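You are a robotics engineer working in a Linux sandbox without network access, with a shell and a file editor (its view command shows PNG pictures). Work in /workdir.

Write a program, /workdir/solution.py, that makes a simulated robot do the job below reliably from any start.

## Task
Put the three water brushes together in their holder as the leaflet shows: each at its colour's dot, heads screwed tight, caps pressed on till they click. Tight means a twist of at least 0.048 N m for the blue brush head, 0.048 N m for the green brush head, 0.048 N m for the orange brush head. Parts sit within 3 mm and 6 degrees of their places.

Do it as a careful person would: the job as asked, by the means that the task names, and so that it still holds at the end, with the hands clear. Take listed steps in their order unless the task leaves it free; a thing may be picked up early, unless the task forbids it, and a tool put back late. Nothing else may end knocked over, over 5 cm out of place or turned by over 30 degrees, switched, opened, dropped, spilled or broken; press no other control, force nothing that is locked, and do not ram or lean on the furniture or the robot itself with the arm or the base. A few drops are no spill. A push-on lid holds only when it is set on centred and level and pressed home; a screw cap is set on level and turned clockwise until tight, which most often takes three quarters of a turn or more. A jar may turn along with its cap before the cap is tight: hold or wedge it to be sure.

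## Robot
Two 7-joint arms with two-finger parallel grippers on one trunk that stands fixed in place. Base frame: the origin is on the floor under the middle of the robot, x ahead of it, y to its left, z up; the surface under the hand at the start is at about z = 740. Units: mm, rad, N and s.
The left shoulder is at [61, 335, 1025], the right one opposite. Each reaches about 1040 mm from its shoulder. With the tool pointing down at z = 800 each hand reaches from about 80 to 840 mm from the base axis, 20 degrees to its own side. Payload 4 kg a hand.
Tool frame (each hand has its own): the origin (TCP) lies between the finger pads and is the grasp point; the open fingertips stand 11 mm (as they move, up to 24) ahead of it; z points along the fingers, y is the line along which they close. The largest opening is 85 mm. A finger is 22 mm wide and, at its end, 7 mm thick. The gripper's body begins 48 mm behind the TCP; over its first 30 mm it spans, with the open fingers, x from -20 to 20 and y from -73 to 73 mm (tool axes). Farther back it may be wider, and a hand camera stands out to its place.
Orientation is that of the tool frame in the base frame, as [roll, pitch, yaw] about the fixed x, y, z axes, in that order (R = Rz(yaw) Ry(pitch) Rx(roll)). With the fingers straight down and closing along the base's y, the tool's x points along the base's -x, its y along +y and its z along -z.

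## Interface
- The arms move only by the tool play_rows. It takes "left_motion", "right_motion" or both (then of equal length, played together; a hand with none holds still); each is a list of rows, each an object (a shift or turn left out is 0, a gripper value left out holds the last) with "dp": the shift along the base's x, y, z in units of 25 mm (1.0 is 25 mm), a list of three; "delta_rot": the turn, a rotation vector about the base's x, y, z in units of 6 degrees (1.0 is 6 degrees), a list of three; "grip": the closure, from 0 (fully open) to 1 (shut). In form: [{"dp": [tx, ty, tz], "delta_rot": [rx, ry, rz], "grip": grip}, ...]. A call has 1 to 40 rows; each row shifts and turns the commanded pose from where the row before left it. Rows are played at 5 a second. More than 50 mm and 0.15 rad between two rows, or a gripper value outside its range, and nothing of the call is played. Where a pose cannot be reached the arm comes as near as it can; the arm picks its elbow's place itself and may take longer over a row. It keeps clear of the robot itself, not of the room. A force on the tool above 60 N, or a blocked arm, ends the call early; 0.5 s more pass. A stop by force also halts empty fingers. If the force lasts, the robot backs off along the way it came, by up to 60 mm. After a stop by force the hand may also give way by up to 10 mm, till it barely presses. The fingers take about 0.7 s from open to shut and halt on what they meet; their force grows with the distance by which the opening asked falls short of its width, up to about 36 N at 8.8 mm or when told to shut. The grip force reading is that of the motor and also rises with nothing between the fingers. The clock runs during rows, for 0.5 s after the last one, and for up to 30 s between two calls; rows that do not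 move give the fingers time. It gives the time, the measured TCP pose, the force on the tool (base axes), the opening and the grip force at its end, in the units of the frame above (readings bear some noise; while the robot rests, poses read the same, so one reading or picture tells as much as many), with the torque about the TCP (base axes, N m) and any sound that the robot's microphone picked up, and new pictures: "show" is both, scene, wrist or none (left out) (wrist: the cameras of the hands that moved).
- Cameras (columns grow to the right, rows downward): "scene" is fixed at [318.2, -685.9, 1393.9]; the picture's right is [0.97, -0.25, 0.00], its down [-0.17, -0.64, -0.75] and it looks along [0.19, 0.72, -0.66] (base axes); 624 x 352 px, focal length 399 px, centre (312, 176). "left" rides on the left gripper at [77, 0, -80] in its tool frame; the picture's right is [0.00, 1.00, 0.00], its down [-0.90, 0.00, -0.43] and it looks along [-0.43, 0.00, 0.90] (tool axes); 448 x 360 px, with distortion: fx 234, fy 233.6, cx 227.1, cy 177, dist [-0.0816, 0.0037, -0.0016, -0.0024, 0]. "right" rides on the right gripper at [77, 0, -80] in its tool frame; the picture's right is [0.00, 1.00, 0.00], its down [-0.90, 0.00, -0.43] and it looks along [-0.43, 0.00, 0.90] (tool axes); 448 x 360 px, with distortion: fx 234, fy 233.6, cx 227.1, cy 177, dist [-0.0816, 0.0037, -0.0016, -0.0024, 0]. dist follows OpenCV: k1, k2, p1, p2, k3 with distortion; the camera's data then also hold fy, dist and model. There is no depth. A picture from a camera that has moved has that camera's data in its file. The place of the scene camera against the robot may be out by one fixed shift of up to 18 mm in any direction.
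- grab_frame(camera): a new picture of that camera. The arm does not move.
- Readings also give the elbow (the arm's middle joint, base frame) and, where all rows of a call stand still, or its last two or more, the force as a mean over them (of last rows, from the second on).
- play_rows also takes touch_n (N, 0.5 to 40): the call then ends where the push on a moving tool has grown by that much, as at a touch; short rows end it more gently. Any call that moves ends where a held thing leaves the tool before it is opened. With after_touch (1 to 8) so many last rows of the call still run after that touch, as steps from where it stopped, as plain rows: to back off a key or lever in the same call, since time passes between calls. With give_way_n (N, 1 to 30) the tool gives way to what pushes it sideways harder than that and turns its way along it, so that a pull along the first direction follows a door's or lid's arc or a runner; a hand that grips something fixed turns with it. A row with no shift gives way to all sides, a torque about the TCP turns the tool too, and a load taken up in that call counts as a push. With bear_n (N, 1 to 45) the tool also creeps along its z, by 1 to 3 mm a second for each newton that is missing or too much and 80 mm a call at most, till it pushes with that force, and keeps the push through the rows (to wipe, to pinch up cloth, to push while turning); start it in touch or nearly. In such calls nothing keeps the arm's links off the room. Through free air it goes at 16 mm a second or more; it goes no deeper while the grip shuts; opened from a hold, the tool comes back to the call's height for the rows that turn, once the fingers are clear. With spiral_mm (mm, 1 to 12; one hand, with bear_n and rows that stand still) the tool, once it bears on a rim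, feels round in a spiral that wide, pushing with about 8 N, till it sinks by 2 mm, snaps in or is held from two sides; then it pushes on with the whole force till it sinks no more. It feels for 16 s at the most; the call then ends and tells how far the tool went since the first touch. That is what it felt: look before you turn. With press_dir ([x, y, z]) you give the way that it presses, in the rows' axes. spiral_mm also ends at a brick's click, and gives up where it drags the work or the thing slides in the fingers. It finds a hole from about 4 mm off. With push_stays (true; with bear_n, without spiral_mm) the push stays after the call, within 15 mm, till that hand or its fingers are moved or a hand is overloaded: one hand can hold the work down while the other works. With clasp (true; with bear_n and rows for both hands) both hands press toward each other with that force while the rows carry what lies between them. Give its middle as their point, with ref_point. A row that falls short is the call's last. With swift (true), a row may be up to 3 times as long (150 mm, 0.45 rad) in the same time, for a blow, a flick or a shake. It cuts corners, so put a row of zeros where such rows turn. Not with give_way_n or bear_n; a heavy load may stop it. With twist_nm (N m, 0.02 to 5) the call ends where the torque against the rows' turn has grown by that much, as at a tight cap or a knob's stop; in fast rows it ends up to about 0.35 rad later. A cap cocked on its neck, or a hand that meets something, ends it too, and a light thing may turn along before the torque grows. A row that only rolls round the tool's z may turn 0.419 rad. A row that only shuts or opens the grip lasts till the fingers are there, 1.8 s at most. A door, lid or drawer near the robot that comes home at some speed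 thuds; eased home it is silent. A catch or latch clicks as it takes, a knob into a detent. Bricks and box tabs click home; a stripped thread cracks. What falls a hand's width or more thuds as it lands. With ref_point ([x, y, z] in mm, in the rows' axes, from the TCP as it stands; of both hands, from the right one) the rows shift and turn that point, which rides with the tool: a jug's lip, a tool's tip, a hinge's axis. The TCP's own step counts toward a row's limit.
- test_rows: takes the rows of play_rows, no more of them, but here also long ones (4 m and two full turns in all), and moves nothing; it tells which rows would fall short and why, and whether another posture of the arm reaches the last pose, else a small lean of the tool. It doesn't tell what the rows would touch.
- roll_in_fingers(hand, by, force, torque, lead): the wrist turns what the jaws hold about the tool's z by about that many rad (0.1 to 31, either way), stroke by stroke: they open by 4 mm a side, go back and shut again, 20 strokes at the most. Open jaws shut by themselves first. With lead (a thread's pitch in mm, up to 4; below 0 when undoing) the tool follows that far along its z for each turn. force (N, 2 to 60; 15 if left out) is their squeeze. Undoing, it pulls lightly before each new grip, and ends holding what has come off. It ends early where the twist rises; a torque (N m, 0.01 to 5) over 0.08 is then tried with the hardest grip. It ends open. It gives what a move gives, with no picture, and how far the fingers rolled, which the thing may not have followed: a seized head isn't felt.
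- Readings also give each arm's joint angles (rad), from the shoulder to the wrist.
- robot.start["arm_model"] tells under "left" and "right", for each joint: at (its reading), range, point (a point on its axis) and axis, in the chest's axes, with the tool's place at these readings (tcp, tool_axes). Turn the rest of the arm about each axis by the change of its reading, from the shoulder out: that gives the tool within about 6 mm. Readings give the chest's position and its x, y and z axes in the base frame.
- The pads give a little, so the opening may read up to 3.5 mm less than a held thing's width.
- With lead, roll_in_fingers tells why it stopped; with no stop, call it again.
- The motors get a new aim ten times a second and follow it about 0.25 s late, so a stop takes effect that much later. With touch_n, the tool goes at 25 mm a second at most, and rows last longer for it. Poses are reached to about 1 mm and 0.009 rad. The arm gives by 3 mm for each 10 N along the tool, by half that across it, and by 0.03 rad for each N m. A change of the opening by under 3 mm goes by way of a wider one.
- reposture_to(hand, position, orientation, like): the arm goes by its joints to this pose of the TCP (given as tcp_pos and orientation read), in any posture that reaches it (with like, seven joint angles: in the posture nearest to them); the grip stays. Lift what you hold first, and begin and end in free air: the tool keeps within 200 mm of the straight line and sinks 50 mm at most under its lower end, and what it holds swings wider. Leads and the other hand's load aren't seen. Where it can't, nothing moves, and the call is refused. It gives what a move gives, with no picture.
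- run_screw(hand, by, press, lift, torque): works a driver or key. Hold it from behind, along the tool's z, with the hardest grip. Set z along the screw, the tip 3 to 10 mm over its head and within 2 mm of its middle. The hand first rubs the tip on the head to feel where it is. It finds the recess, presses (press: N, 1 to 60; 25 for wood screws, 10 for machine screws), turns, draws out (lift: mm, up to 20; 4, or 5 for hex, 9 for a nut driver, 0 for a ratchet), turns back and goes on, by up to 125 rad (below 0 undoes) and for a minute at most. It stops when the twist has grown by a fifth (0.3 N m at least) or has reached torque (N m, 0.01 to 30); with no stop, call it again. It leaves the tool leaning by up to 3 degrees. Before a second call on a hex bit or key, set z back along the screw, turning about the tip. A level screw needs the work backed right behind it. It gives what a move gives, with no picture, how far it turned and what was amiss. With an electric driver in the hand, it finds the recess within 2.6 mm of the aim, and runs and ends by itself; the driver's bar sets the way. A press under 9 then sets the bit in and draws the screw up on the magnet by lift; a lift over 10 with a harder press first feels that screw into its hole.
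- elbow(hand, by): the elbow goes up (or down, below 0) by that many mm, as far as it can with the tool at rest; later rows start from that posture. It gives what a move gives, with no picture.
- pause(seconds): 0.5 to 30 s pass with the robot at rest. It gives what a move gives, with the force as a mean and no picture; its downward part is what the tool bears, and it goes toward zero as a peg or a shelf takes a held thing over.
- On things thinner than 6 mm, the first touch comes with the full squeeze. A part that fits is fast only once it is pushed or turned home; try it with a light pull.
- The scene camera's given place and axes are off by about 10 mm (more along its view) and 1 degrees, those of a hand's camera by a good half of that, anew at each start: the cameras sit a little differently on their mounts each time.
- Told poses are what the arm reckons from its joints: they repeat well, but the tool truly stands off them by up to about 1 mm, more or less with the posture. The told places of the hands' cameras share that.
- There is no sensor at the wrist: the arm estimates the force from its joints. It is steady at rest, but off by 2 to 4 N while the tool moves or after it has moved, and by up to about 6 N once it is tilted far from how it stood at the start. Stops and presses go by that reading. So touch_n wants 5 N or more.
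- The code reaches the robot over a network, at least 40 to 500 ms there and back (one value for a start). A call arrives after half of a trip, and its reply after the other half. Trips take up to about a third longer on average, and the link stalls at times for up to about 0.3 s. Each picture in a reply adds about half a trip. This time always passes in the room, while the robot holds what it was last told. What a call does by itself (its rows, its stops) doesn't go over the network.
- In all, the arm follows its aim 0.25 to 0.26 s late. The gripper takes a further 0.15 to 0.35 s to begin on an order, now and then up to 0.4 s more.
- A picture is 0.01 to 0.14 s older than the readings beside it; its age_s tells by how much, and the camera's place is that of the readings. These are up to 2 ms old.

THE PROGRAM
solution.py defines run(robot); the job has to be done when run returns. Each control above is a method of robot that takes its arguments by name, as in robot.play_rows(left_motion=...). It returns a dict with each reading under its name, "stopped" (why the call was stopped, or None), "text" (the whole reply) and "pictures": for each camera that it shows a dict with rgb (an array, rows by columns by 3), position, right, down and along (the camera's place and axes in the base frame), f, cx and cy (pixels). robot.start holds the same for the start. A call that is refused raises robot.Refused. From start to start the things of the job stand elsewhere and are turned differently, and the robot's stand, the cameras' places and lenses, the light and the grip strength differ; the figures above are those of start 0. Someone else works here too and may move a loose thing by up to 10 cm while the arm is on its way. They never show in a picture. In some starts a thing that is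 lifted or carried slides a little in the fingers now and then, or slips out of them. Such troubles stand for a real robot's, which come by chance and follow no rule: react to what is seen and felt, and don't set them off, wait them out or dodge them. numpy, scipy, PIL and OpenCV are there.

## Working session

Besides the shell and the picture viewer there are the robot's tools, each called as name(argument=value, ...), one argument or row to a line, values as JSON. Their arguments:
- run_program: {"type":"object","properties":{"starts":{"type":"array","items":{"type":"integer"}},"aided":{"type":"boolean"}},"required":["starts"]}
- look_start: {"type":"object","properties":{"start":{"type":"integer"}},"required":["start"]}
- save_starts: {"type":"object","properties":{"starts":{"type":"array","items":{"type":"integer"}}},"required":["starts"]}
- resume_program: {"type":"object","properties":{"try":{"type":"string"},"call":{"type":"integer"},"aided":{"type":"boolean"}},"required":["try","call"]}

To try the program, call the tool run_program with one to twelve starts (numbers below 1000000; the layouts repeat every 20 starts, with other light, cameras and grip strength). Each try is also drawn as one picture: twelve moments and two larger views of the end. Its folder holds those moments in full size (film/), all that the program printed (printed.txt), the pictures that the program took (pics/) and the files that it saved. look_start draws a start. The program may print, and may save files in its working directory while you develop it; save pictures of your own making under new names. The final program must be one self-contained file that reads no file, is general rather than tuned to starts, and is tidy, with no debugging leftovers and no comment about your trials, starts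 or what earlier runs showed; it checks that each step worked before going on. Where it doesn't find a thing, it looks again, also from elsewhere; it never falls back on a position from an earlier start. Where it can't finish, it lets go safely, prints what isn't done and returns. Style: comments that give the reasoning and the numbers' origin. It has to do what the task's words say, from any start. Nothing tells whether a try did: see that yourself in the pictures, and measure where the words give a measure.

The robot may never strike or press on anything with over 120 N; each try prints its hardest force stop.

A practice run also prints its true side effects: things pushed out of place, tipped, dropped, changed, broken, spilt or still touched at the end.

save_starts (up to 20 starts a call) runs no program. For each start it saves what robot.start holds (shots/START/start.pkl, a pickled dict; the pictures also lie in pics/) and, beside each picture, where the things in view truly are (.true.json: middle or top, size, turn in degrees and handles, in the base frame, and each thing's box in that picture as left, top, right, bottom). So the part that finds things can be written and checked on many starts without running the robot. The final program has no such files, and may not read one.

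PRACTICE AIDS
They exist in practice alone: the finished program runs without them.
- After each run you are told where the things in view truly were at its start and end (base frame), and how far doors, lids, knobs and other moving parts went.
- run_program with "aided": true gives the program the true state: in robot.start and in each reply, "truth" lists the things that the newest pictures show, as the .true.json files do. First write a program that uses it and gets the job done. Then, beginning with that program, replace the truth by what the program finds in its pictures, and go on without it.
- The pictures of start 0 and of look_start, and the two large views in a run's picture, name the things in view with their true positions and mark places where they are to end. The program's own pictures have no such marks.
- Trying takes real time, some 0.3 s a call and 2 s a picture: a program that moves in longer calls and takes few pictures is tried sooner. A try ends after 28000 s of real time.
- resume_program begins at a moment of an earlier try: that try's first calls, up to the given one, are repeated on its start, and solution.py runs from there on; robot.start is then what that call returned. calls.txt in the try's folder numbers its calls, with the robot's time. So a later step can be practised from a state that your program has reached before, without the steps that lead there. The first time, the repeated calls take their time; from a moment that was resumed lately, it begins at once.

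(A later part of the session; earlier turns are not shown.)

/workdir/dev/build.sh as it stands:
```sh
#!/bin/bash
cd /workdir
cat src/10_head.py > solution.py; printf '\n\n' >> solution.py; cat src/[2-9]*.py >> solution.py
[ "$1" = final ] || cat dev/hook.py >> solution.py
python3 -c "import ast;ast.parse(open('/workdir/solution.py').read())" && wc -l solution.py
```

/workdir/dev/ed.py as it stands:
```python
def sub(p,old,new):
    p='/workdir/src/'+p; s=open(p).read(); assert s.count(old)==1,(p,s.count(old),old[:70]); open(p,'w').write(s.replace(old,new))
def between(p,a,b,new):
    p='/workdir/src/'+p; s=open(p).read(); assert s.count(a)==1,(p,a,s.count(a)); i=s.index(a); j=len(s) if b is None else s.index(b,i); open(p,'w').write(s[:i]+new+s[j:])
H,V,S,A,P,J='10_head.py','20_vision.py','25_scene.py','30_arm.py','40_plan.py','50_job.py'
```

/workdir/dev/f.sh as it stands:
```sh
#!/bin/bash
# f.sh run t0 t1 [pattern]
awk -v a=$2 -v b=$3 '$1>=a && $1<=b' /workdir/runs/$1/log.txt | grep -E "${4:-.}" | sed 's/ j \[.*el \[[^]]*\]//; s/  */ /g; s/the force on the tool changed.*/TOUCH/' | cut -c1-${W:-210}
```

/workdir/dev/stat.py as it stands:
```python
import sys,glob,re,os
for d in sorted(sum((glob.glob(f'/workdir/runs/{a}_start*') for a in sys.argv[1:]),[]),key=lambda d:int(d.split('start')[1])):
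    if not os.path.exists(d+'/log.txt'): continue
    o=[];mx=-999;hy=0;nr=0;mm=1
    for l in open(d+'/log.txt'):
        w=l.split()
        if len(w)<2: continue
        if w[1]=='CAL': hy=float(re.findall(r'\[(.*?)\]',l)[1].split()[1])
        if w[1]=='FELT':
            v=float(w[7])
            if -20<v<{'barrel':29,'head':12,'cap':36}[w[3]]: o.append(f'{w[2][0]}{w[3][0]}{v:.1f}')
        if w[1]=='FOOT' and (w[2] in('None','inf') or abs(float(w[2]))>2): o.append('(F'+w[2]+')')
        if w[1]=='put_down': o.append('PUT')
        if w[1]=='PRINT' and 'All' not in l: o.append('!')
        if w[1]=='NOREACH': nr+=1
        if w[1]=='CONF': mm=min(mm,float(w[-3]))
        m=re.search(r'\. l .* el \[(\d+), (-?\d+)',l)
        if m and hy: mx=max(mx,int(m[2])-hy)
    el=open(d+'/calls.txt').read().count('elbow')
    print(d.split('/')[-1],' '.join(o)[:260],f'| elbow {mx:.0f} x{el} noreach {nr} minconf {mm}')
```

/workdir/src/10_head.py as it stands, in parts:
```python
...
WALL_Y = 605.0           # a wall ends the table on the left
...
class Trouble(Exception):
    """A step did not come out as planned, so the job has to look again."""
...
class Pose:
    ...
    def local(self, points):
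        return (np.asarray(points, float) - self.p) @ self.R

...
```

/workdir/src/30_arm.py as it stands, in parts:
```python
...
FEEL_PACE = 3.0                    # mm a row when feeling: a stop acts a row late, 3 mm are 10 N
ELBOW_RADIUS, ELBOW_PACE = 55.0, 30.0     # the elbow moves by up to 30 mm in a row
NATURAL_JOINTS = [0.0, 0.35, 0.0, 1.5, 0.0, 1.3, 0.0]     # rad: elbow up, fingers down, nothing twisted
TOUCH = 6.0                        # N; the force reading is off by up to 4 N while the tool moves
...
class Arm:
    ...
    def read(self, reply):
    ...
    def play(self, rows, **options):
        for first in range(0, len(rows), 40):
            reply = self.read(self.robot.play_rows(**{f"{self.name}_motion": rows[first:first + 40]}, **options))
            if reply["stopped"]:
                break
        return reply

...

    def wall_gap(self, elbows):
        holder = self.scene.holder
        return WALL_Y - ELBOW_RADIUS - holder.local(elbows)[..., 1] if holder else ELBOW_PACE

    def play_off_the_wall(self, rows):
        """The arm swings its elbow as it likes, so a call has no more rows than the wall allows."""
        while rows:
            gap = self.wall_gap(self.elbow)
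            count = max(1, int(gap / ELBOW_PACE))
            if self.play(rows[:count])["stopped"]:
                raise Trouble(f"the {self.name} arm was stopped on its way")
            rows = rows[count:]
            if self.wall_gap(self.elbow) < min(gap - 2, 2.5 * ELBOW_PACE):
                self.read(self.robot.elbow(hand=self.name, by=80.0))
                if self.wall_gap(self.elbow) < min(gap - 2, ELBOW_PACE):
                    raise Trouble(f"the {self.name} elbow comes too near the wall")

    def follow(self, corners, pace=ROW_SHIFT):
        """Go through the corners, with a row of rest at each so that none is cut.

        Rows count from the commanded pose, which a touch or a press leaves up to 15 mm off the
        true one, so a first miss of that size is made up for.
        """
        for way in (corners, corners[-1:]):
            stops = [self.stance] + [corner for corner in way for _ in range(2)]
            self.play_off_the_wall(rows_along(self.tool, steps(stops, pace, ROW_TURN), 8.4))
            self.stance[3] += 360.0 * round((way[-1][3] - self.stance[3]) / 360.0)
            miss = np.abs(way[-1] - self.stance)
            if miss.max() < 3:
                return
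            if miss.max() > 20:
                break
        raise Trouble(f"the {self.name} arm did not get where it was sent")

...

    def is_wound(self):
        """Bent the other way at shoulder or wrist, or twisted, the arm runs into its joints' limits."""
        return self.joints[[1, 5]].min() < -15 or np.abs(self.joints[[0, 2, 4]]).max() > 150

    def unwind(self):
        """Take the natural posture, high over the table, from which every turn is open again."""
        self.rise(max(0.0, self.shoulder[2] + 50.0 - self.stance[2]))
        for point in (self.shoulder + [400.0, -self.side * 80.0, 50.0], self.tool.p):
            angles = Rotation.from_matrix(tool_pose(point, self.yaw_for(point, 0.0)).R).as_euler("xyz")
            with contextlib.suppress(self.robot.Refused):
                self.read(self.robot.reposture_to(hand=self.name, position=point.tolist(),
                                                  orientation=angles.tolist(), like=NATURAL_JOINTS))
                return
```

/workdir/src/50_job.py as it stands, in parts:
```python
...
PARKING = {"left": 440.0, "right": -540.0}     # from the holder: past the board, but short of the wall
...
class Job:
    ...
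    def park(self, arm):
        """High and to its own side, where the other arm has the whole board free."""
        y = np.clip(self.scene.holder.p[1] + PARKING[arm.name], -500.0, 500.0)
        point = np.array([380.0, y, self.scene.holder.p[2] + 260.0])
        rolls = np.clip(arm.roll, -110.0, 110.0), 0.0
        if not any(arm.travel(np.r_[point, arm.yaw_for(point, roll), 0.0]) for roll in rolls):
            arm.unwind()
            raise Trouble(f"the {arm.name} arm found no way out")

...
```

```bash
cd /workdir; python3 dev/stat.py 014 | cut -c1-420; grep -h CAUGHT runs/014_*/log.txt | tr -s ' ' | tr '\n' ';'; echo; awk '$1>=296 && $1<=318' runs/014_start19/log.txt | sed 's/  */ /g' | cut -c1-420 | grep -v NOREACH; echo; W=330 dev/f.sh 014_start35 895 935 | grep -v NOREACH | tail -22
```

```text
014_start12 ob1.5 gb1.2 ! bb1.3 (F2.84) oh9.2 oh9.1 ! gh5.9 bh8.9 bh5.7 oc1.2 ! gc0.7 (F-2.13) bc-0.6 | elbow 397 x0 noreach 16 minconf 0.83
014_start16 ob1.3 ! gb1.4 bb1.3 ! oh5.6 gh9.4 gh9.2 bh9.2 bh6.0 oc0.6 ! gc1.2 bc0.8 | elbow 396 x0 noreach 16 minconf 0.83
014_start19 ob1.4 gb1.4 ! PUT bb-1.3 bb1.1 ! ! (F2.35) oh9.5 oh9.2 ! gh5.9 bh8.8 bh5.8 oc0.0 gc1.3 ! bc0.8 | elbow 567 x1 noreach 5 minconf 0.83
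014_start35 PUT ob-0.1 ! ! ob-0.1 (F2.43) gb2.1 PUT bb-1.7 bb1.6 oh9.8 oh9.6 gh9.1 gh6.0 ! bh5.9 ! oc1.3 gc1.3 ! PUT PUT PUT ! bc1.6 | elbow 480 x1 noreach 12 minconf 0.84
 276.6 CAUGHT True; 579.9 CAUGHT False; 415.6 CAUGHT True; 547.2 CAUGHT False; 366.1 CAUGHT True; 661.9 CAUGHT False; 370.7 CAUGHT True; 507.5 CAUGHT False;
 296.0 . l [514.3 -20.8 862.3 359.6 -49.9] w 15.9 F [-1.3, 0.3, -0.4] j [94, 54, 57, 115, -133, -1, -109] el [41, -12, 1269]
 296.0 feel left [514.7 -20.9 822.3 -0.1 -49.9] 
 299.3 . l [514.8 -20.9 832.2 359.5 -49.9] w 15.9 F [-1.1, -1.5, 1.9] j [95, 60, 58, 115, -136, 4, -111] el [36, -36, 1232] stopped in row 13 (left hand): the force on the tool changed by as much as was asked; the commanded pose now lies on the row's line, as far along as t
 300.6 . l [514.9 -20.7 832.3 360.1 -49.9] w 15.9 F [-0.8, -1.4, 0.8] j [95, 59, 58, 115, -136, 3, -112] el [38, -35, 1234] stopped in row 3 (left hand): the force on the tool changed by as much as was asked; the commanded pose now lies on the row's line, as far along as th
 300.6 FELT blue barrel foot over seat 1.1 
 302.0 . l [514.9 -20.6 832.2 360.1 -49.9] w 30.0 F [-0.5, -1.4, 0.1] j [95, 59, 58, 115, -136, 3, -112] el [38, -35, 1234]
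 303.5 . l [514.6 -21. 873.5 360. -49.9] w 30.0 F [-1.4, -0.9, 0.3] j [94, 51, 56, 114, -133, -3, -109] el [45, -1, 1284]
 303.5 LOOK 33
 303.5 advance orange head 
 303.5 park left 
 309.1 . l [ 423.1 232.3 1010.3 306. -16.9] w 30.0 F [-1.1, -0.8, -0.3] j [-61, 25, -89, 111, -158, -54, 20] el [132, 486, 1409] the left upper arm leant on something, up to 31 N stops so far: 1 stopped in row 14 (left hand): the arm was blocked (upper arm on something outside); the commanded pose is now the measured one
 309.1 PRINT Trying again: the left arm was stopped on its way.
 309.1 advance orange head 
 309.1 park left 
 311.5 . l [ 422.2 238.3 1015.6 301.4 -15.3] w 30.0 F [-1.3, -0.8, -0.9] j [-61, 23, -88, 110, -160, -56, 26] el [127, 475, 1414] the left upper arm leant on something, up to 75 N hardest press of base, trunk or arm so far: 71 N stops so far: 2 stopped in row 1 (left hand): the arm was blocked (upper arm on something outside); the commanded pose is now the measured one
 311.5 PRINT Trying again: the left arm was stopped on its way.
 311.5 advance orange head 
 311.5 park left 
 312.9 . l [ 420.6 242.5 1017.1 308.6 -14.5] w 30.0 F [-1.9, -0.1, -0.7] j [-61, 24, -88, 109, -159, -58, 18] el [130, 480, 1412] hardest press of base, trunk or arm so far: 71 N stops so far: 2
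 314.4 . l [ 420.6 242.5 1017.1 308.5 -14.4] w 30.0 F [-1.9, 0.4, -0.7] j [-59, 17, -78, 109, -170, -56, 30] el [109, 433, 1430] left hand out of reach, approached as far as the arm can: row 1 hardest press of base, trunk or arm so far: 71 N stops so far: 2
 315.3 . l [ 419.2 247.2 1018. 316.1 -14.2] w 30.0 F [-0.8, -0.3, -0.3] j [-61, 15, -80, 110, -169, -55, 22] el [100, 426, 1433] hardest press of base, trunk or arm so far: 71 N stops so far: 2
 316.4 . l [ 417.5 251. 1019.4 323.1 -13.5] w 30.0 F [-1.3, 0.3, -0.6] j [-63, 14, -82, 110, -168, -55, 14] el [95, 421, 1434] hardest press of base, trunk or arm so far: 71 N stops so far: 2
 317.3 . l [ 416.4 255.6 1021. 330.2 -13.1] w 30.0 F [-0.9, 0.4, 0.4] j [-63, 13, -83, 110, -167, -56, 6] el [91, 416, 1436] hardest press of base, trunk or arm so far: 71 N stops so far: 2

 913.4 . r [ 687.5 -361.3 791.9 -450.2 0.2] w 13.9 F [-0.9, -1.6, 0.3]
 913.4 mount right 
 917.5 . r [ 600.3 -77.4 993.6 -457.7 0.4] w 0.0 F [-2.9, 1.5, 1.2] heard: thud stopped in row 16 (right hand): the held thing left the tool; the commanded pose is now the measured one
 917.5 PRINT Trying again: the blue cap slipped out of the fingers.
 918.7 . r [ 602.7 -83.1 993.4 -458.3 -0. ] w 30.0 F [-1.6, -2.0, 0.6]
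 918.7 advance blue cap 
 918.7 find [blue cap] 
 920.9 . r [ 602.7 -83.2 993.4 -458.3 -0. ] w 85.2 F [-1.6, -2.0, 0.5]
 922.4 . r [ 598. -56.6 929.4 -442.5 -12.2] w 85.2 F [-1.0, -1.8, 1.1]
 922.4 LOOK 69
 922.4 SEARCH blue cap [v69] (array([ 630.1, -204.5, 766.5]), 90, '0.86') ([632.0, -205.0, 765.0], 78.0, 90, 755.0)
 922.4 check_mouth blue cap 
 928.0 . r [ 633.7 -205.4 857.2 -551.6 -12.1] w 85.2 F [-1.0, -0.9, 0.7]
 928.0 LOOK 70
 928.0 CONF blue cap ([631.5, -204.6, 766.5], 168, 90.0) ([632.0, -205.0, 765.0], 78.0, 90, 755.0) m 0.93 r 0.64
 928.0 take Plan(2.79 right [ 631.5 -204.6 785.5 168.1 0. ] 30.0 lay [ 653. -279.7 785.5 60. -0. ]) blue cap 
 930.8 . r [ 633.7 -205.3 857.7 -551.5 -12. ] w 30.4 F [-1.1, -1.1, 1.1]
 932.1 . r [ 631.4 -204.5 849.9 -551.9 0.1] w 30.4 F [-1.4, 0.6, 0.4]
 932.1 LOOK 71
 932.1 CONF blue cap ([631.9, -204.8, 766.5], -12, 90.0) ([632.0, -205.0, 765.0], 78.0, 90, 755.0) m 0.93 r 0.63
 933.6 . r [ 631.3 -204.7 850.8 -551.9 -0. ] w 30.4 F [-1.6, -0.1, 0.6]
 934.6 . r [ 632.3 -204.4 850. -551.9 -0. ] w 30.4 F [-2.1, 0.3, 1.0]
```

```bash
cd /workdir; cat > /tmp/e.py <<'E'
exec(open('/workdir/dev/ed.py').read())
sub(A,'''ELBOW_RADIUS, ELBOW_PACE = 55.0, 30.0     # the elbow moves by up to 30 mm in a row
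''','''ELBOW_RADIUS, ELBOW_ROOM = 55.0, 30.0
ELBOW_PACE = 60.0                  # swinging round, the elbow may move half as far again as the tool
''')
between(A,'    def wall_gap','    def follow','''    def wall_gap(self, elbows):
        holder = self.scene.holder
        return WALL_Y - ELBOW_RADIUS - holder.local(elbows)[..., 1] if holder else ELBOW_PACE

    def play_off_the_wall(self, rows):
        """The arm swings its elbow as it likes, so a call has no more rows than the wall allows.

        An elbow that draws near the wall is raised, which brings it back over the shoulder.
        """
        if self.wall_gap(self.elbow) < ELBOW_ROOM:
            self.read(self.robot.elbow(hand=self.name, by=80.0))
        while rows:
            gap = self.wall_gap(self.elbow)
            count = max(1, int(gap / ELBOW_PACE))
            if self.play(rows[:count])["stopped"]:
                raise Trouble(f"the {self.name} arm was stopped on its way")
            rows = rows[count:]
            if self.wall_gap(self.elbow) < min(gap - 2, ELBOW_ROOM + ELBOW_PACE):
                self.read(self.robot.elbow(hand=self.name, by=80.0))
                if self.wall_gap(self.elbow) < min(gap - 2, ELBOW_ROOM):
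                    raise Trouble(f"the {self.name} elbow comes too near the wall")

''')
between(A,'    def is_wound','    def unwind','''    def is_wound(self):
        """Bent the other way at shoulder or wrist, or twisted, the arm meets its limits and swings wide."""
        return (self.joints[1] < -15 or self.joints[5] < 10 or np.abs(self.joints[[0, 2, 4]]).max() > 125
                or self.wall_gap(self.elbow) < ELBOW_ROOM)

''')
sub(J,'''        y = np.clip(self.scene.holder.p[1] + PARKING''','''        if arm is self.busy and arm.is_wound():
            arm.unwind()
        y = np.clip(self.scene.holder.p[1] + PARKING''')
E
python3 /tmp/e.py; dev/build.sh
```

```text
1837 solution.py
```

run_program(
  starts=[40,43,45,46,49,50,53,54,55,57,58,59],
  aided=false,
)

```text
start 40: the program ran to its end; ended at 752 s after 358 calls; force stops 0; side effects: none; picture: runs/015_start40/film.png
truly, at the start (base frame, mm): blue brush barrel middle [514.0, 210.0, 764.0], turned -90.0 degrees; green brush barrel middle [514.0, 280.0, 764.0], turned -90.0 degrees; orange brush barrel middle [514.0, 140.0, 764.0], turned -90.0 degrees; blue brush head middle [425.0, -373.0, 784.0], turned 124.0 degrees; blue brush cap middle [480.0, -232.0, 779.0], turned -74.0 degrees; green brush head middle [465.0, -200.0, 784.0], turned -90.0 degrees; green brush cap middle [536.0, -347.0, 779.0], turned 142.0 degrees; orange brush head middle [441.0, -305.0, 784.0], turned 77.0 degrees; orange brush cap middle [642.0, -192.0, 779.0], turned 71.0 degrees; brush holder middle [535.0, -30.0, 775.0], turned -90.0 degrees; drawing board middle [510.0, -30.0, 757.0], turned -90.0 degrees; water brush leaflet middle [813.0, -35.0, 873.0], turned -90.0 degrees
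truly, at the end (base frame, mm): blue brush barrel middle [536.0, 31.0, 815.0], turned -90.0 degrees; green brush barrel middle [535.0, -29.0, 815.0], turned -91.0 degrees; orange brush barrel middle [536.0, -89.0, 815.0], turned -90.0 degrees; blue brush head middle [536.0, 31.0, 882.0], turned 171.0 degrees; blue brush cap middle [536.0, 31.0, 895.0], turned -77.0 degrees; green brush head middle [535.0, -29.0, 882.0], turned -121.0 degrees; green brush cap middle [535.0, -29.0, 895.0], turned 136.0 degrees; orange brush head middle [536.0, -89.0, 882.0], turned 148.0 degrees; orange brush cap middle [536.0, -89.0, 895.0], turned 81.0 degrees; brush holder middle [535.0, -29.0, 775.0], turned -90.0 degrees; drawing board middle [510.0, -30.0, 757.0], turned -90.0 degrees; water brush leaflet middle [813.0, -35.0, 873.0], turned -90.0 degrees
752 All three brushes are put together.

start 43: the program ran to its end; ended at 817 s after 371 calls; force stops 0; side effects: none; picture: runs/015_start43/film.png
truly, at the start (base frame, mm): blue brush barrel middle [464.0, 260.0, 764.0], turned -90.0 degrees; green brush barrel middle [464.0, 330.0, 764.0], turned -90.0 degrees; orange brush barrel middle [464.0, 190.0, 764.0], turned -90.0 degrees; blue brush head middle [384.0, -352.0, 784.0], turned 115.0 degrees; blue brush cap middle [553.0, -206.0, 779.0], turned -77.0 degrees; green brush head middle [366.0, -161.0, 784.0], turned -17.0 degrees; green brush cap middle [537.0, -335.0, 779.0], turned -121.0 degrees; orange brush head middle [443.0, -272.0, 784.0], turned 95.0 degrees; orange brush cap middle [566.0, -125.0, 779.0], turned -136.0 degrees; blue painting shirt middle [751.0, -341.0, 778.0], its own corners (two of the hem, then the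 upper outer ends) [[728.0, -371.0, 745.0], [738.0, -312.0, 745.0], [719.0, -246.0, 745.0], [794.0, -391.0, 745.0]], the middle of its top edge [755.0, -306.0, 804.0], 18% lying open; brush holder middle [485.0, 20.0, 775.0], turned -90.0 degrees; washing basket middle [745.0, -330.0, 770.0], turned -90.0 degrees; drawing board middle [460.0, 20.0, 757.0], turned -90.0 degrees
truly, at the end (base frame, mm): blue brush barrel middle [486.0, 81.0, 815.0], turned -90.0 degrees; green brush barrel middle [486.0, 21.0, 815.0], turned -91.0 degrees; orange brush barrel middle [486.0, -39.0, 815.0], turned -90.0 degrees; blue brush head middle [486.0, 81.0, 882.0], turned 110.0 degrees; blue brush cap middle [486.0, 81.0, 895.0], turned -82.0 degrees; green brush head middle [486.0, 21.0, 882.0], turned -11.0 degrees; green brush cap middle [486.0, 21.0, 895.0], turned -114.0 degrees; orange brush head middle [486.0, -39.0, 882.0], turned 99.0 degrees; orange brush cap middle [486.0, -39.0, 895.0], turned -133.0 degrees; brush holder middle [485.0, 21.0, 775.0], turned -90.0 degrees; drawing board middle [460.0, 20.0, 757.0], turned -90.0 degrees; water brush leaflet middle [771.0, 24.0, 873.0], turned -90.0 degrees
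817 All three brushes are put together.

start 45: the program ran to its end; ended at 788 s after 391 calls; force stops 0; side effects: none; picture: runs/015_start45/film.png
truly, at the start (base frame, mm): blue brush barrel middle [414.0, 210.0, 764.0], turned -90.0 degrees; green brush barrel middle [414.0, 280.0, 764.0], turned -90.0 degrees; orange brush barrel middle [414.0, 140.0, 764.0], turned -90.0 degrees; blue brush head middle [362.0, -386.0, 784.0], turned 97.0 degrees; blue brush cap middle [490.0, -299.0, 779.0], turned 127.0 degrees; green brush head middle [381.0, -165.0, 784.0], turned 152.0 degrees; green brush cap middle [398.0, -418.0, 761.0], turned 48.0 degrees; orange brush head middle [326.0, -288.0, 784.0], turned -102.0 degrees; orange brush cap middle [511.0, -210.0, 779.0], turned 104.0 degrees; brush holder middle [435.0, -30.0, 775.0], turned -90.0 degrees; drawing board middle [410.0, -30.0, 757.0], turned -90.0 degrees; blue painting shirt middle [701.0, -391.0, 778.0], its own corners (two of the hem, then the upper outer ends) [[678.0, -421.0, 745.0], [688.0, -362.0, 745.0], [669.0, -296.0, 745.0], [744.0, -441.0, 745.0]], the middle of its top edge [705.0, -356.0, 804.0], 18% lying open; water brush leaflet middle [728.0, -31.0, 873.0], turned -92.0 degrees; washing basket middle [695.0, -380.0, 770.0], turned -90.0 degrees
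truly, at the end (base frame, mm): blue brush barrel middle [436.0, 31.0, 815.0], turned -90.0 degrees; green brush barrel middle [436.0, -29.0, 815.0], turned -91.0 degrees; orange brush barrel middle [435.0, -89.0, 815.0], turned -91.0 degrees; blue brush head middle [436.0, 31.0, 882.0], turned 155.0 degrees; blue brush cap middle [436.0, 31.0, 895.0], turned 125.0 degrees; green brush head middle [436.0, -29.0, 882.0], turned 152.0 degrees; green brush cap middle [436.0, -29.0, 895.0], turned 41.0 degrees; orange brush head middle [435.0, -89.0, 882.0], turned -44.0 degrees; orange brush cap middle [435.0, -89.0, 895.0], turned 108.0 degrees; brush holder middle [435.0, -29.0, 775.0], turned -90.0 degrees; drawing board middle [410.0, -30.0, 757.0], turned -90.0 degrees; water brush leaflet middle [728.0, -31.0, 873.0], turned -92.0 degrees; yellow painting shirt middle [689.0, 331.0, 778.0], its own corners (two of the hem, then the upper outer ends) [[712.0, 361.0, 745.0], [702.0, 303.0, 745.0], [721.0, 237.0, 745.0], [646.0, 382.0, 745.0]], the middle of its top edge [685.0, 296.0, 804.0], 17% lying open; washing basket middle [695.0, 320.0, 770.0], turned -90.0 degrees
530 Trying again: no way to the seat of the blue head was found.
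788 All three brushes are put together.

start 46: the program ran to its end; ended at 716 s after 357 calls; force stops 0; side effects: none; picture: runs/015_start46/film.png
truly, at the start (base frame, mm): blue brush barrel middle [464.0, 210.0, 764.0], turned -90.0 degrees; green brush barrel middle [464.0, 280.0, 764.0], turned -90.0 degrees; orange brush barrel middle [464.0, 140.0, 764.0], turned -90.0 degrees; blue brush head middle [371.0, -326.0, 784.0], turned 177.0 degrees; blue brush cap middle [515.0, -270.0, 779.0], turned -90.0 degrees; green brush head middle [367.0, -178.0, 784.0], turned -89.0 degrees; green brush cap middle [489.0, -437.0, 761.0], turned 141.0 degrees; orange brush head middle [470.0, -276.0, 784.0], turned 41.0 degrees; orange brush cap middle [559.0, -199.0, 779.0], turned -45.0 degrees; brush holder middle [485.0, -30.0, 775.0], turned -90.0 degrees; drawing board middle [460.0, -30.0, 757.0], turned -90.0 degrees; water brush leaflet middle [748.0, -27.0, 873.0], turned -90.0 degrees; blue painting shirt middle [751.0, -391.0, 778.0], its own corners (two of the hem, then the upper outer ends) [[728.0, -421.0, 745.0], [738.0, -362.0, 745.0], [719.0, -296.0, 745.0], [794.0, -441.0, 745.0]], the middle of its top edge [755.0, -356.0, 804.0], 18% lying open; washing basket middle [745.0, -380.0, 770.0], turned -90.0 degrees
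truly, at the end (base frame, mm): blue brush barrel middle [486.0, 30.0, 815.0], turned -90.0 degrees; green brush barrel middle [486.0, -30.0, 815.0], turned -91.0 degrees; orange brush barrel middle [486.0, -90.0, 815.0], turned -90.0 degrees; blue brush head middle [486.0, 30.0, 882.0], turned -176.0 degrees; blue brush cap middle [486.0, 30.0, 895.0], turned -84.0 degrees; green brush head middle [486.0, -30.0, 882.0], turned -72.0 degrees; green brush cap middle [486.0, -30.0, 895.0], turned 135.0 degrees; orange brush head middle [486.0, -90.0, 882.0], turned 56.0 degrees; orange brush cap middle [486.0, -90.0, 895.0], turned -41.0 degrees; brush holder middle [485.0, -30.0, 775.0], turned -90.0 degrees; drawing board middle [460.0, -30.0, 757.0], turned -90.0 degrees; water brush leaflet middle [748.0, -27.0, 873.0], turned -90.0 degrees
716 All three brushes are put together.

start 49: the program ran to its end; ended at 693 s after 355 calls; force stops 0; side effects: none; picture: runs/015_start49/film.png
truly, at the start (base frame, mm): blue brush barrel middle [465.0, 310.0, 764.0], turned -90.0 degrees; green brush barrel middle [465.0, 380.0, 764.0], turned -90.0 degrees; orange brush barrel middle [465.0, 240.0, 764.0], turned -90.0 degrees; blue brush head middle [329.0, -216.0, 784.0], turned 7.0 degrees; blue brush cap middle [515.0, -170.0, 779.0], turned -90.0 degrees; green brush head middle [361.0, -6.0, 784.0], turned 109.0 degrees; green brush cap middle [434.0, -263.0, 779.0], turned -66.0 degrees; orange brush head middle [318.0, -120.0, 784.0], turned 105.0 degrees; orange brush cap middle [452.0, -102.0, 779.0], turned 162.0 degrees; brush holder middle [485.0, 70.0, 775.0], turned -90.0 degrees; drawing board middle [460.0, 70.0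, 757.0], turned -90.0 degrees; water brush leaflet middle [755.0, 70.0, 873.0], turned -90.0 degrees
truly, at the end (base frame, mm): blue brush barrel middle [485.0, 131.0, 815.0], turned -90.0 degrees; green brush barrel middle [485.0, 71.0, 815.0], turned -90.0 degrees; orange brush barrel middle [486.0, 10.0, 815.0], turned -90.0 degrees; blue brush head middle [485.0, 131.0, 882.0], turned 8.0 degrees; blue brush cap middle [485.0, 131.0, 895.0], turned -84.0 degrees; green brush head middle [485.0, 71.0, 882.0], turned 104.0 degrees; green brush cap middle [485.0, 71.0, 895.0], turned -72.0 degrees; orange brush head middle [486.0, 10.0, 882.0], turned 176.0 degrees; orange brush cap middle [486.0, 10.0, 895.0], turned 152.0 degrees; brush holder middle [485.0, 70.0, 775.0], turned -90.0 degrees; drawing board middle [460.0, 70.0, 757.0], turned -90.0 degrees; water brush leaflet middle [755.0, 70.0, 873.0], turned -90.0 degrees
693 All three brushes are put together.

start 50: the program ran to its end; ended at 712 s after 368 calls; force stops 0; side effects: none; picture: runs/015_start50/film.png
truly, at the start (base frame, mm): blue brush barrel middle [415.0, 360.0, 764.0], turned -90.0 degrees; green brush barrel middle [415.0, 430.0, 764.0], turned -90.0 degrees; orange brush barrel middle [415.0, 290.0, 764.0], turned -90.0 degrees; blue brush head middle [283.0, -137.0, 784.0], turned -65.0 degrees; blue brush cap middle [410.0, -52.0, 779.0], turned -79.0 degrees; green brush head middle [339.0, 35.0, 784.0], turned 135.0 degrees; green brush cap middle [419.0, -150.0, 779.0], turned 147.0 degrees; orange brush head middle [279.0, -30.0, 784.0], turned -91.0 degrees; orange brush cap middle [488.0, -2.0, 779.0], turned 16.0 degrees; brush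 holder middle [435.0, 120.0, 775.0], turned -90.0 degrees; drawing board middle [410.0, 120.0, 757.0], turned -90.0 degrees; yellow painting shirt middle [690.0, 481.0, 778.0], its own corners (two of the hem, then the upper outer ends) [[712.0, 511.0, 745.0], [702.0, 453.0, 745.0], [722.0, 386.0, 745.0], [646.0, 531.0, 745.0]], the middle of its top edge [685.0, 446.0, 804.0], 17% lying open; washing basket middle [695.0, 470.0, 770.0], turned -90.0 degrees; water brush leaflet middle [721.0, 122.0, 873.0], turned -88.0 degrees
truly, at the end (base frame, mm): blue brush barrel middle [436.0, 181.0, 815.0], turned 90.0 degrees; green brush barrel middle [436.0, 121.0, 815.0], turned 90.0 degrees; orange brush barrel middle [435.0, 60.0, 815.0], turned -91.0 degrees; blue brush head middle [436.0, 181.0, 882.0], turned -62.0 degrees; blue brush cap middle [436.0, 181.0, 895.0], turned -77.0 degrees; green brush head middle [436.0, 121.0, 882.0], turned -164.0 degrees; green brush cap middle [436.0, 121.0, 895.0], turned 148.0 degrees; orange brush head middle [435.0, 60.0, 882.0], turned -99.0 degrees; orange brush cap middle [435.0, 60.0, 895.0], turned 15.0 degrees; brush holder middle [435.0, 120.0, 775.0], turned -90.0 degrees; drawing board middle [410.0, 120.0, 757.0], turned -90.0 degrees; water brush leaflet middle [721.0, 122.0, 873.0], turned -88.0 degrees; yellow painting shirt middle [690.0, 481.0, 778.0], its own corners (two of the hem, then the upper outer ends) [[712.0, 511.0, 745.0], [702.0, 453.0, 745.0], [722.0, 386.0, 745.0], [646.0, 531.0, 745.0]], the middle of its top edge [685.0, 446.0, 804.0], 17% lying open; washing basket middle [695.0, 470.0, 770.0], turned -90.0 degrees
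630 Trying again: the green cap slipped out of the fingers.
712 All three brushes are put together.

start 53: the program ran to its end; ended at 998 s after 421 calls; force stops 0; side effects: none; picture: runs/015_start53/film.png
truly, at the start (base frame, mm): blue brush barrel middle [464.0, 210.0, 764.0], turned -90.0 degrees; green brush barrel middle [464.0, 280.0, 764.0], turned -90.0 degrees; orange brush barrel middle [464.0, 140.0, 764.0], turned -90.0 degrees; blue brush head middle [369.0, -360.0, 784.0], turned 116.0 degrees; blue brush cap middle [567.0, -261.0, 779.0], turned -155.0 degrees; green brush head middle [339.0, -222.0, 784.0], turned -50.0 degrees; green brush cap middle [529.0, -437.0, 747.0], turned 180.0 degrees; orange brush head middle [461.0, -310.0, 784.0], turned -50.0 degrees; orange brush cap middle [489.0, -163.0, 779.0], turned -54.0 degrees; brush holder middle [485.0, -30.0, 775.0], turned -90.0 degrees; drawing board middle [460.0, -30.0, 757.0], turned -90.0 degrees; blue painting shirt middle [751.0, -391.0, 778.0], its own corners (two of the hem, then the upper outer ends) [[728.0, -421.0, 745.0], [738.0, -362.0, 745.0], [719.0, -296.0, 745.0], [794.0, -441.0, 745.0]], the middle of its top edge [755.0, -356.0, 804.0], 18% lying open; washing basket middle [745.0, -380.0, 770.0], turned -90.0 degrees
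truly, at the end (base frame, mm): blue brush barrel middle [486.0, 29.0, 815.0], turned -90.0 degrees; green brush barrel middle [486.0, -30.0, 815.0], turned -90.0 degrees; orange brush barrel middle [486.0, -90.0, 815.0], turned -90.0 degrees; blue brush head middle [486.0, 29.0, 882.0], turned 109.0 degrees; blue brush cap middle [486.0, 29.0, 895.0], turned -158.0 degrees; green brush head middle [486.0, -30.0, 882.0], turned -30.0 degrees; green brush cap middle [486.0, -30.0, 895.0], turned -153.0 degrees; orange brush head middle [486.0, -90.0, 882.0], turned -4.0 degrees; orange brush cap middle [486.0, -90.0, 895.0], turned -55.0 degrees; brush holder middle [486.0, -30.0, 775.0], turned -90.0 degrees; drawing board middle [460.0, -30.0, 757.0], turned -90.0 degrees; water brush leaflet middle [804.0, -32.0, 873.0], turned -92.0 degrees
326 Trying again: no way to the seat of the orange head was found.
998 All three brushes are put together.

start 54: the program ran to its end; ended at 893 s after 410 calls; force stops 0; side effects: none; picture: runs/015_start54/film.png
truly, at the start (base frame, mm): blue brush barrel middle [514.0, 160.0, 764.0], turned -90.0 degrees; green brush barrel middle [514.0, 230.0, 764.0], turned -90.0 degrees; orange brush barrel middle [514.0, 90.0, 764.0], turned -90.0 degrees; blue brush head middle [505.0, -523.0, 747.0], turned 160.0 degrees; blue brush cap middle [504.0, -302.0, 779.0], turned -35.0 degrees; green brush head middle [418.0, -242.0, 784.0], turned -151.0 degrees; green brush cap middle [536.0, -370.0, 779.0], turned -109.0 degrees; orange brush head middle [448.0, -303.0, 784.0], turned 48.0 degrees; orange brush cap middle [630.0, -240.0, 779.0], turned -133.0 degrees; brush holder middle [535.0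, -80.0, 775.0], turned -90.0 degrees; drawing board middle [510.0, -80.0, 757.0], turned -90.0 degrees; water brush leaflet middle [805.0, -80.0, 873.0], turned -90.0 degrees; blue painting shirt middle [801.0, -441.0, 778.0], its own corners (two of the hem, then the upper outer ends) [[778.0, -470.0, 745.0], [788.0, -412.0, 745.0], [769.0, -346.0, 745.0], [844.0, -491.0, 745.0]], the middle of its top edge [805.0, -406.0, 804.0], 18% lying open; washing basket middle [795.0, -430.0, 770.0], turned -90.0 degrees; yellow painting shirt middle [789.0, 281.0, 778.0], its own corners (two of the hem, then the upper outer ends) [[812.0, 311.0, 745.0], [802.0, 253.0, 745.0], [822.0, 187.0, 745.0], [746.0, 332.0, 745.0]], the middle of its top edge [785.0, 246.0, 804.0], 17% lying open
truly, at the end (base frame, mm): blue brush barrel middle [536.0, -20.0, 815.0], turned -91.0 degrees; green brush barrel middle [536.0, -80.0, 815.0], turned -90.0 degrees; orange brush barrel middle [536.0, -140.0, 815.0], turned -90.0 degrees; blue brush head middle [536.0, -20.0, 882.0], turned 94.0 degrees; blue brush cap middle [536.0, -20.0, 895.0], turned -32.0 degrees; green brush head middle [536.0, -80.0, 882.0], turned -124.0 degrees; green brush cap middle [536.0, -80.0, 895.0], turned -107.0 degrees; orange brush head middle [536.0, -140.0, 882.0], turned 69.0 degrees; orange brush cap middle [536.0, -140.0, 895.0], turned -142.0 degrees; brush holder middle [536.0, -80.0, 775.0], turned -90.0 degrees; drawing board middle [510.0, -80.0, 757.0], turned -90.0 degrees; water brush leaflet middle [805.0, -80.0, 873.0], turned -90.0 degrees
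892 All three brushes are put together.

start 55: the program ran to its end; ended at 848 s after 433 calls; force stops 0; side effects: none; picture: runs/015_start55/film.png
truly, at the start (base frame, mm): blue brush barrel middle [565.0, 160.0, 764.0], turned -90.0 degrees; green brush barrel middle [565.0, 230.0, 764.0], turned -90.0 degrees; orange brush barrel middle [565.0, 90.0, 764.0], turned -90.0 degrees; blue brush head middle [536.0, -449.0, 784.0], turned -113.0 degrees; blue brush cap middle [688.0, -362.0, 779.0], turned -62.0 degrees; green brush head middle [525.0, -221.0, 784.0], turned 39.0 degrees; green brush cap middle [697.0, -404.0, 779.0], turned 56.0 degrees; orange brush head middle [483.0, -353.0, 784.0], turned 159.0 degrees; orange brush cap middle [673.0, -207.0, 779.0], turned 177.0 degrees; brush holder middle [585.0, -80.0, 775.0], turned -90.0 degrees; drawing board middle [560.0, -80.0, 757.0], turned -90.0 degrees
truly, at the end (base frame, mm): blue brush barrel middle [586.0, -19.0, 815.0], turned -90.0 degrees; green brush barrel middle [585.0, -79.0, 815.0], turned -91.0 degrees; orange brush barrel middle [585.0, -140.0, 815.0], turned -92.0 degrees; blue brush head middle [586.0, -19.0, 882.0], turned -58.0 degrees; blue brush cap middle [586.0, -19.0, 895.0], turned -53.0 degrees; green brush head middle [585.0, -79.0, 882.0], turned 44.0 degrees; green brush cap middle [585.0, -79.0, 895.0], turned 61.0 degrees; orange brush head middle [585.0, -140.0, 882.0], turned -125.0 degrees; orange brush cap middle [585.0, -140.0, 895.0], turned 178.0 degrees; brush holder middle [585.0, -79.0, 775.0], turned -90.0 degrees; drawing board middle [560.0, -80.0, 757.0], turned -90.0 degrees; water brush leaflet middle [879.0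, -75.0, 873.0], turned -90.0 degrees
116 Trying again: no way to the seat of the orange barrel was found.
848 All three brushes are put together.

start 57: the program ran to its end; ended at 894 s after 475 calls; force stops 0; side effects: none; picture: runs/015_start57/film.png
truly, at the start (base frame, mm): blue brush barrel middle [515.0, 360.0, 764.0], turned -90.0 degrees; green brush barrel middle [515.0, 430.0, 764.0], turned -90.0 degrees; orange brush barrel middle [515.0, 290.0, 764.0], turned -90.0 degrees; blue brush head middle [467.0, -221.0, 784.0], turned -132.0 degrees; blue brush cap middle [603.0, -98.0, 779.0], turned 54.0 degrees; green brush head middle [368.0, -79.0, 784.0], turned -87.0 degrees; green brush cap middle [540.0, -191.0, 779.0], turned 45.0 degrees; orange brush head middle [498.0, -153.0, 784.0], turned 38.0 degrees; orange brush cap middle [521.0, 9.0, 779.0], turned -17.0 degrees; brush holder middle [535.0, 120.0, 775.0], turned -90.0 degrees; drawing board middle [510.0, 120.0, 757.0], turned -90.0 degrees; yellow painting shirt middle [790.0, 481.0, 778.0], its own corners (two of the hem, then the upper outer ends) [[812.0, 511.0, 745.0], [802.0, 453.0, 745.0], [822.0, 386.0, 745.0], [746.0, 531.0, 745.0]], the middle of its top edge [785.0, 446.0, 804.0], 17% lying open; water brush leaflet middle [819.0, 117.0, 873.0], turned -92.0 degrees
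truly, at the end (base frame, mm): blue brush barrel middle [536.0, 180.0, 815.0], turned -90.0 degrees; green brush barrel middle [536.0, 121.0, 815.0], turned -91.0 degrees; orange brush barrel middle [535.0, 60.0, 815.0], turned -90.0 degrees; blue brush head middle [536.0, 180.0, 882.0], turned -135.0 degrees; blue brush cap middle [536.0, 180.0, 895.0], turned 60.0 degrees; green brush head middle [536.0, 121.0, 882.0], turned -81.0 degrees; green brush cap middle [536.0, 121.0, 895.0], turned 36.0 degrees; orange brush head middle [535.0, 60.0, 882.0], turned 129.0 degrees; orange brush cap middle [535.0, 60.0, 895.0], turned -9.0 degrees; brush holder middle [535.0, 120.0, 775.0], turned -90.0 degrees; drawing board middle [510.0, 120.0, 757.0], turned -90.0 degrees; water brush leaflet middle [819.0, 117.0, 873.0], turned -92.0 degrees
94 Trying again: no way to the seat of the orange barrel was found.
894 All three brushes are put together.

start 58: the program ran to its end; ended at 876 s after 414 calls; force stops 0; side effects: none; picture: runs/015_start58/film.png
truly, at the start (base frame, mm): blue brush barrel middle [414.0, 210.0, 764.0], turned -90.0 degrees; green brush barrel middle [414.0, 280.0, 764.0], turned -90.0 degrees; orange brush barrel middle [414.0, 140.0, 764.0], turned -90.0 degrees; blue brush head middle [332.0, -393.0, 784.0], turned -104.0 degrees; blue brush cap middle [494.0, -281.0, 779.0], turned -54.0 degrees; green brush head middle [332.0, -136.0, 784.0], turned 111.0 degrees; green brush cap middle [389.0, -301.0, 779.0], turned -99.0 degrees; orange brush head middle [345.0, -219.0, 784.0], turned -36.0 degrees; orange brush cap middle [437.0, -162.0, 779.0], turned 144.0 degrees; brush holder middle [435.0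, -30.0, 775.0], turned -90.0 degrees; drawing board middle [410.0, -30.0, 757.0], turned -90.0 degrees; water brush leaflet middle [703.0, -30.0, 873.0], turned -93.0 degrees
truly, at the end (base frame, mm): blue brush barrel middle [436.0, 31.0, 815.0], turned -91.0 degrees; green brush barrel middle [436.0, -30.0, 815.0], turned -91.0 degrees; orange brush barrel middle [435.0, -89.0, 815.0], turned -90.0 degrees; blue brush head middle [436.0, 31.0, 882.0], turned -47.0 degrees; blue brush cap middle [436.0, 31.0, 895.0], turned -52.0 degrees; green brush head middle [436.0, -30.0, 882.0], turned 113.0 degrees; green brush cap middle [436.0, -30.0, 895.0], turned -99.0 degrees; orange brush head middle [435.0, -89.0, 882.0], turned 22.0 degrees; orange brush cap middle [435.0, -89.0, 895.0], turned 153.0 degrees; brush holder middle [435.0, -29.0, 775.0], turned -90.0 degrees; drawing board middle [410.0, -30.0, 757.0], turned -90.0 degrees; water brush leaflet middle [703.0, -30.0, 873.0], turned -93.0 degrees; yellow painting shirt middle [689.0, 331.0, 778.0], its own corners (two of the hem, then the upper outer ends) [[712.0, 361.0, 745.0], [702.0, 303.0, 745.0], [721.0, 237.0, 745.0], [646.0, 382.0, 745.0]], the middle of its top edge [685.0, 296.0, 804.0], 17% lying open; washing basket middle [695.0, 320.0, 770.0], turned -90.0 degrees
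285 Trying again: the orange head has slid in the fingers.
876 All three brushes are put together.

start 59: the program ran to its end; ended at 926 s after 531 calls; force stops 0; side effects: none; picture: runs/015_start59/film.png
truly, at the start (base frame, mm): blue brush barrel middle [515.0, 160.0, 764.0], turned -90.0 degrees; green brush barrel middle [515.0, 230.0, 764.0], turned -90.0 degrees; orange brush barrel middle [515.0, 90.0, 764.0], turned -90.0 degrees; blue brush head middle [385.0, -352.0, 784.0], turned 77.0 degrees; blue brush cap middle [603.0, -257.0, 779.0], turned 133.0 degrees; green brush head middle [405.0, -188.0, 784.0], turned 60.0 degrees; green brush cap middle [552.0, -439.0, 779.0], turned -69.0 degrees; orange brush head middle [409.0, -280.0, 784.0], turned 135.0 degrees; orange brush cap middle [525.0, -237.0, 779.0], turned 47.0 degrees; brush holder middle [535.0, -80.0, 775.0], turned -90.0 degrees; drawing board middle [510.0, -80.0, 757.0], turned -90.0 degrees; blue painting shirt middle [800.0, -441.0, 778.0], its own corners (two of the hem, then the upper outer ends) [[778.0, -471.0, 745.0], [788.0, -413.0, 745.0], [768.0, -346.0, 745.0], [844.0, -491.0, 745.0]], the middle of its top edge [805.0, -406.0, 804.0], 18% lying open; washing basket middle [795.0, -430.0, 770.0], turned -90.0 degrees
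truly, at the end (base frame, mm): blue brush barrel middle [536.0, -19.0, 815.0], turned -91.0 degrees; green brush barrel middle [536.0, -79.0, 815.0], turned -90.0 degrees; orange brush barrel middle [536.0, -139.0, 815.0], turned -90.0 degrees; blue brush head middle [535.0, -19.0, 882.0], turned 79.0 degrees; blue brush cap middle [535.0, -19.0, 895.0], turned -92.0 degrees; green brush head middle [536.0, -79.0, 882.0], turned 116.0 degrees; green brush cap middle [536.0, -79.0, 895.0], turned -71.0 degrees; orange brush head middle [536.0, -139.0, 882.0], turned 127.0 degrees; orange brush cap middle [536.0, -139.0, 895.0], turned 43.0 degrees; brush holder middle [535.0, -79.0, 775.0], turned -90.0 degrees; drawing board middle [510.0, -80.0, 757.0], turned -90.0 degrees; water brush leaflet middle [805.0, -80.0, 873.0], turned -90.0 degrees
270 Trying again: the orange head is not where it was.
772 Trying again: the blue cap slipped out of the fingers.
926 All three brushes are put together.
```

```bash
cd /workdir; python3 dev/stat.py 015 | cut -c1-300; echo; grep -lE "leant|hardest|blocked|crack" runs/015_*/log.txt; for r in runs/015_*; do echo -n "${r#runs/015_start}: tight $(grep -c 'rose to the torque' $r/log.txt) click $(grep -c 'heard: click' $r/log.txt) thud $(grep -c 'thud' $r/log.txt) unwind $(grep -c ' unwind' $r/log.txt) | "; done; echo; grep -h "rose to the torque" runs/015_start40/log.txt | sed 's/.* el \[[^]]*\]//' | cut -c1-400 | head -2; cat runs/015_start40/printed.txt | head; W=220 dev/f.sh 015_start45 505 545 "take|mount|NOREACH|PRINT|put_down" | head -12
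```

```text
015_start40 ob1.2 gb1.4 bb1.6 oh5.8 gh5.8 bh6.1 oc0.1 gc0.9 bc1.3 | elbow 429 x0 noreach 0 minconf 0.84
015_start43 ob1.2 gb1.0 bb1.8 oh6.0 gh5.7 bh6.1 oc0.1 gc0.4 bc1.2 | elbow 457 x0 noreach 0 minconf 0.86
015_start45 ob1.3 gb1.3 bb1.0 oh5.7 gh6.0 ! PUT bh5.7 oc-0.1 gc0.9 bc1.2 | elbow 432 x0 noreach 0 minconf 0.83
015_start46 ob0.8 gb0.3 bb0.6 oh6.1 gh6.4 bh6.1 oc0.1 gc0.5 bc1.3 | elbow 409 x0 noreach 0 minconf 0.85
015_start49 ob1.4 gb1.4 bb1.0 oh6.3 gh5.9 bh5.5 oc0.4 gc0.1 bc1.3 | elbow 428 x0 noreach 0 minconf 0.81
015_start50 ob2.2 gb1.2 bb1.2 oh5.7 gh5.8 bh6.0 oc-0.1 ! gc-0.0 bc1.4 | elbow 398 x0 noreach 0 minconf 0.85
015_start53 ob1.3 (F2.09) gb1.5 bb1.1 ! PUT oh5.7 gh6.0 bh6.1 oc0.6 PUT gc-0.2 bc0.1 | elbow 413 x0 noreach 0 minconf 0.79
015_start54 ob1.8 gb1.7 bb1.6 oh6.1 gh6.2 PUT bh6.2 oc0.1 gc-0.2 bc1.3 | elbow 433 x0 noreach 8 minconf 0.85
015_start55 ! PUT ob-1.2 ob0.2 gb2.2 bb1.9 (F-2.45) oh5.9 gh5.9 bh5.7 oc1.4 gc1.3 bc1.2 | elbow 454 x0 noreach 3 minconf 0.84
015_start57 ! PUT ob-1.5 ob0.6 gb0.2 bb0.4 oh5.6 gh5.6 bh5.3 PUT oc0.1 gc0.6 PUT bc0.3 | elbow 366 x0 noreach 38 minconf 0.77
015_start58 ob2.4 gb1.1 bb0.3 (F2.63) ! PUT oh5.7 gh4.3 gh4.2 bh6.4 oc1.4 gc0.0 bc1.0 | elbow 434 x0 noreach 0 minconf 0.86
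015_start59 ob1.2 (F2.62) gb2.2 bb1.0 ! oh4.6 gh5.8 bh5.2 oc-0.2 (F-2.05) gc0.2 ! PUT PUT bc1.3 | elbow 427 x0 noreach 20 minconf 0.86

40: tight 3 click 0 thud 0 unwind 1 | 43: tight 3 click 0 thud 0 unwind 0 | 45: tight 3 click 0 thud 0 unwind 0 | 46: tight 3 click 0 thud 0 unwind 0 | 49: tight 3 click 0 thud 0 unwind 0 | 50: tight 3 click 0 thud 0 unwind 0 | 53: tight 3 click 0 thud 0 unwind 0 | 54: tight 3 click 0 thud 0 unwind 0 | 55: tight 3 click 0 thud 0 unwind 1 | 57: tight 3 click 0 thud 0 unwind 2 | 58: tight 3 click 0 thud 0 unwind 0 | 59: tight 3 click 0 thud 1 unwind 1 | 
 fingers rolled: 3.944 strokes: 4 stopped: the twist at the wrist rose to the torque asked for
 fingers rolled: 2.199 strokes: 3 stopped: the twist at the wrist rose to the torque asked for
752 All three brushes are put together.
 514.8 take Plan(1.19 right [ 362.8 -386.6 786.5 120. 0. ] 30.0 mount [ 434.9 29.5 884.5 -167.2 -0. ]) blue head 
 530.1 mount right 
 530.1 PRINT Trying again: no way to the seat of the blue head was found.
 530.1 put_down right [stand,lay] 
 542.6 take Plan(0.68 right [ 423.6 -368.1 785.5 135. 0. ] 30.0 mount [ 434.2 31.9 883.5 -167. 0. ]) blue head 
```

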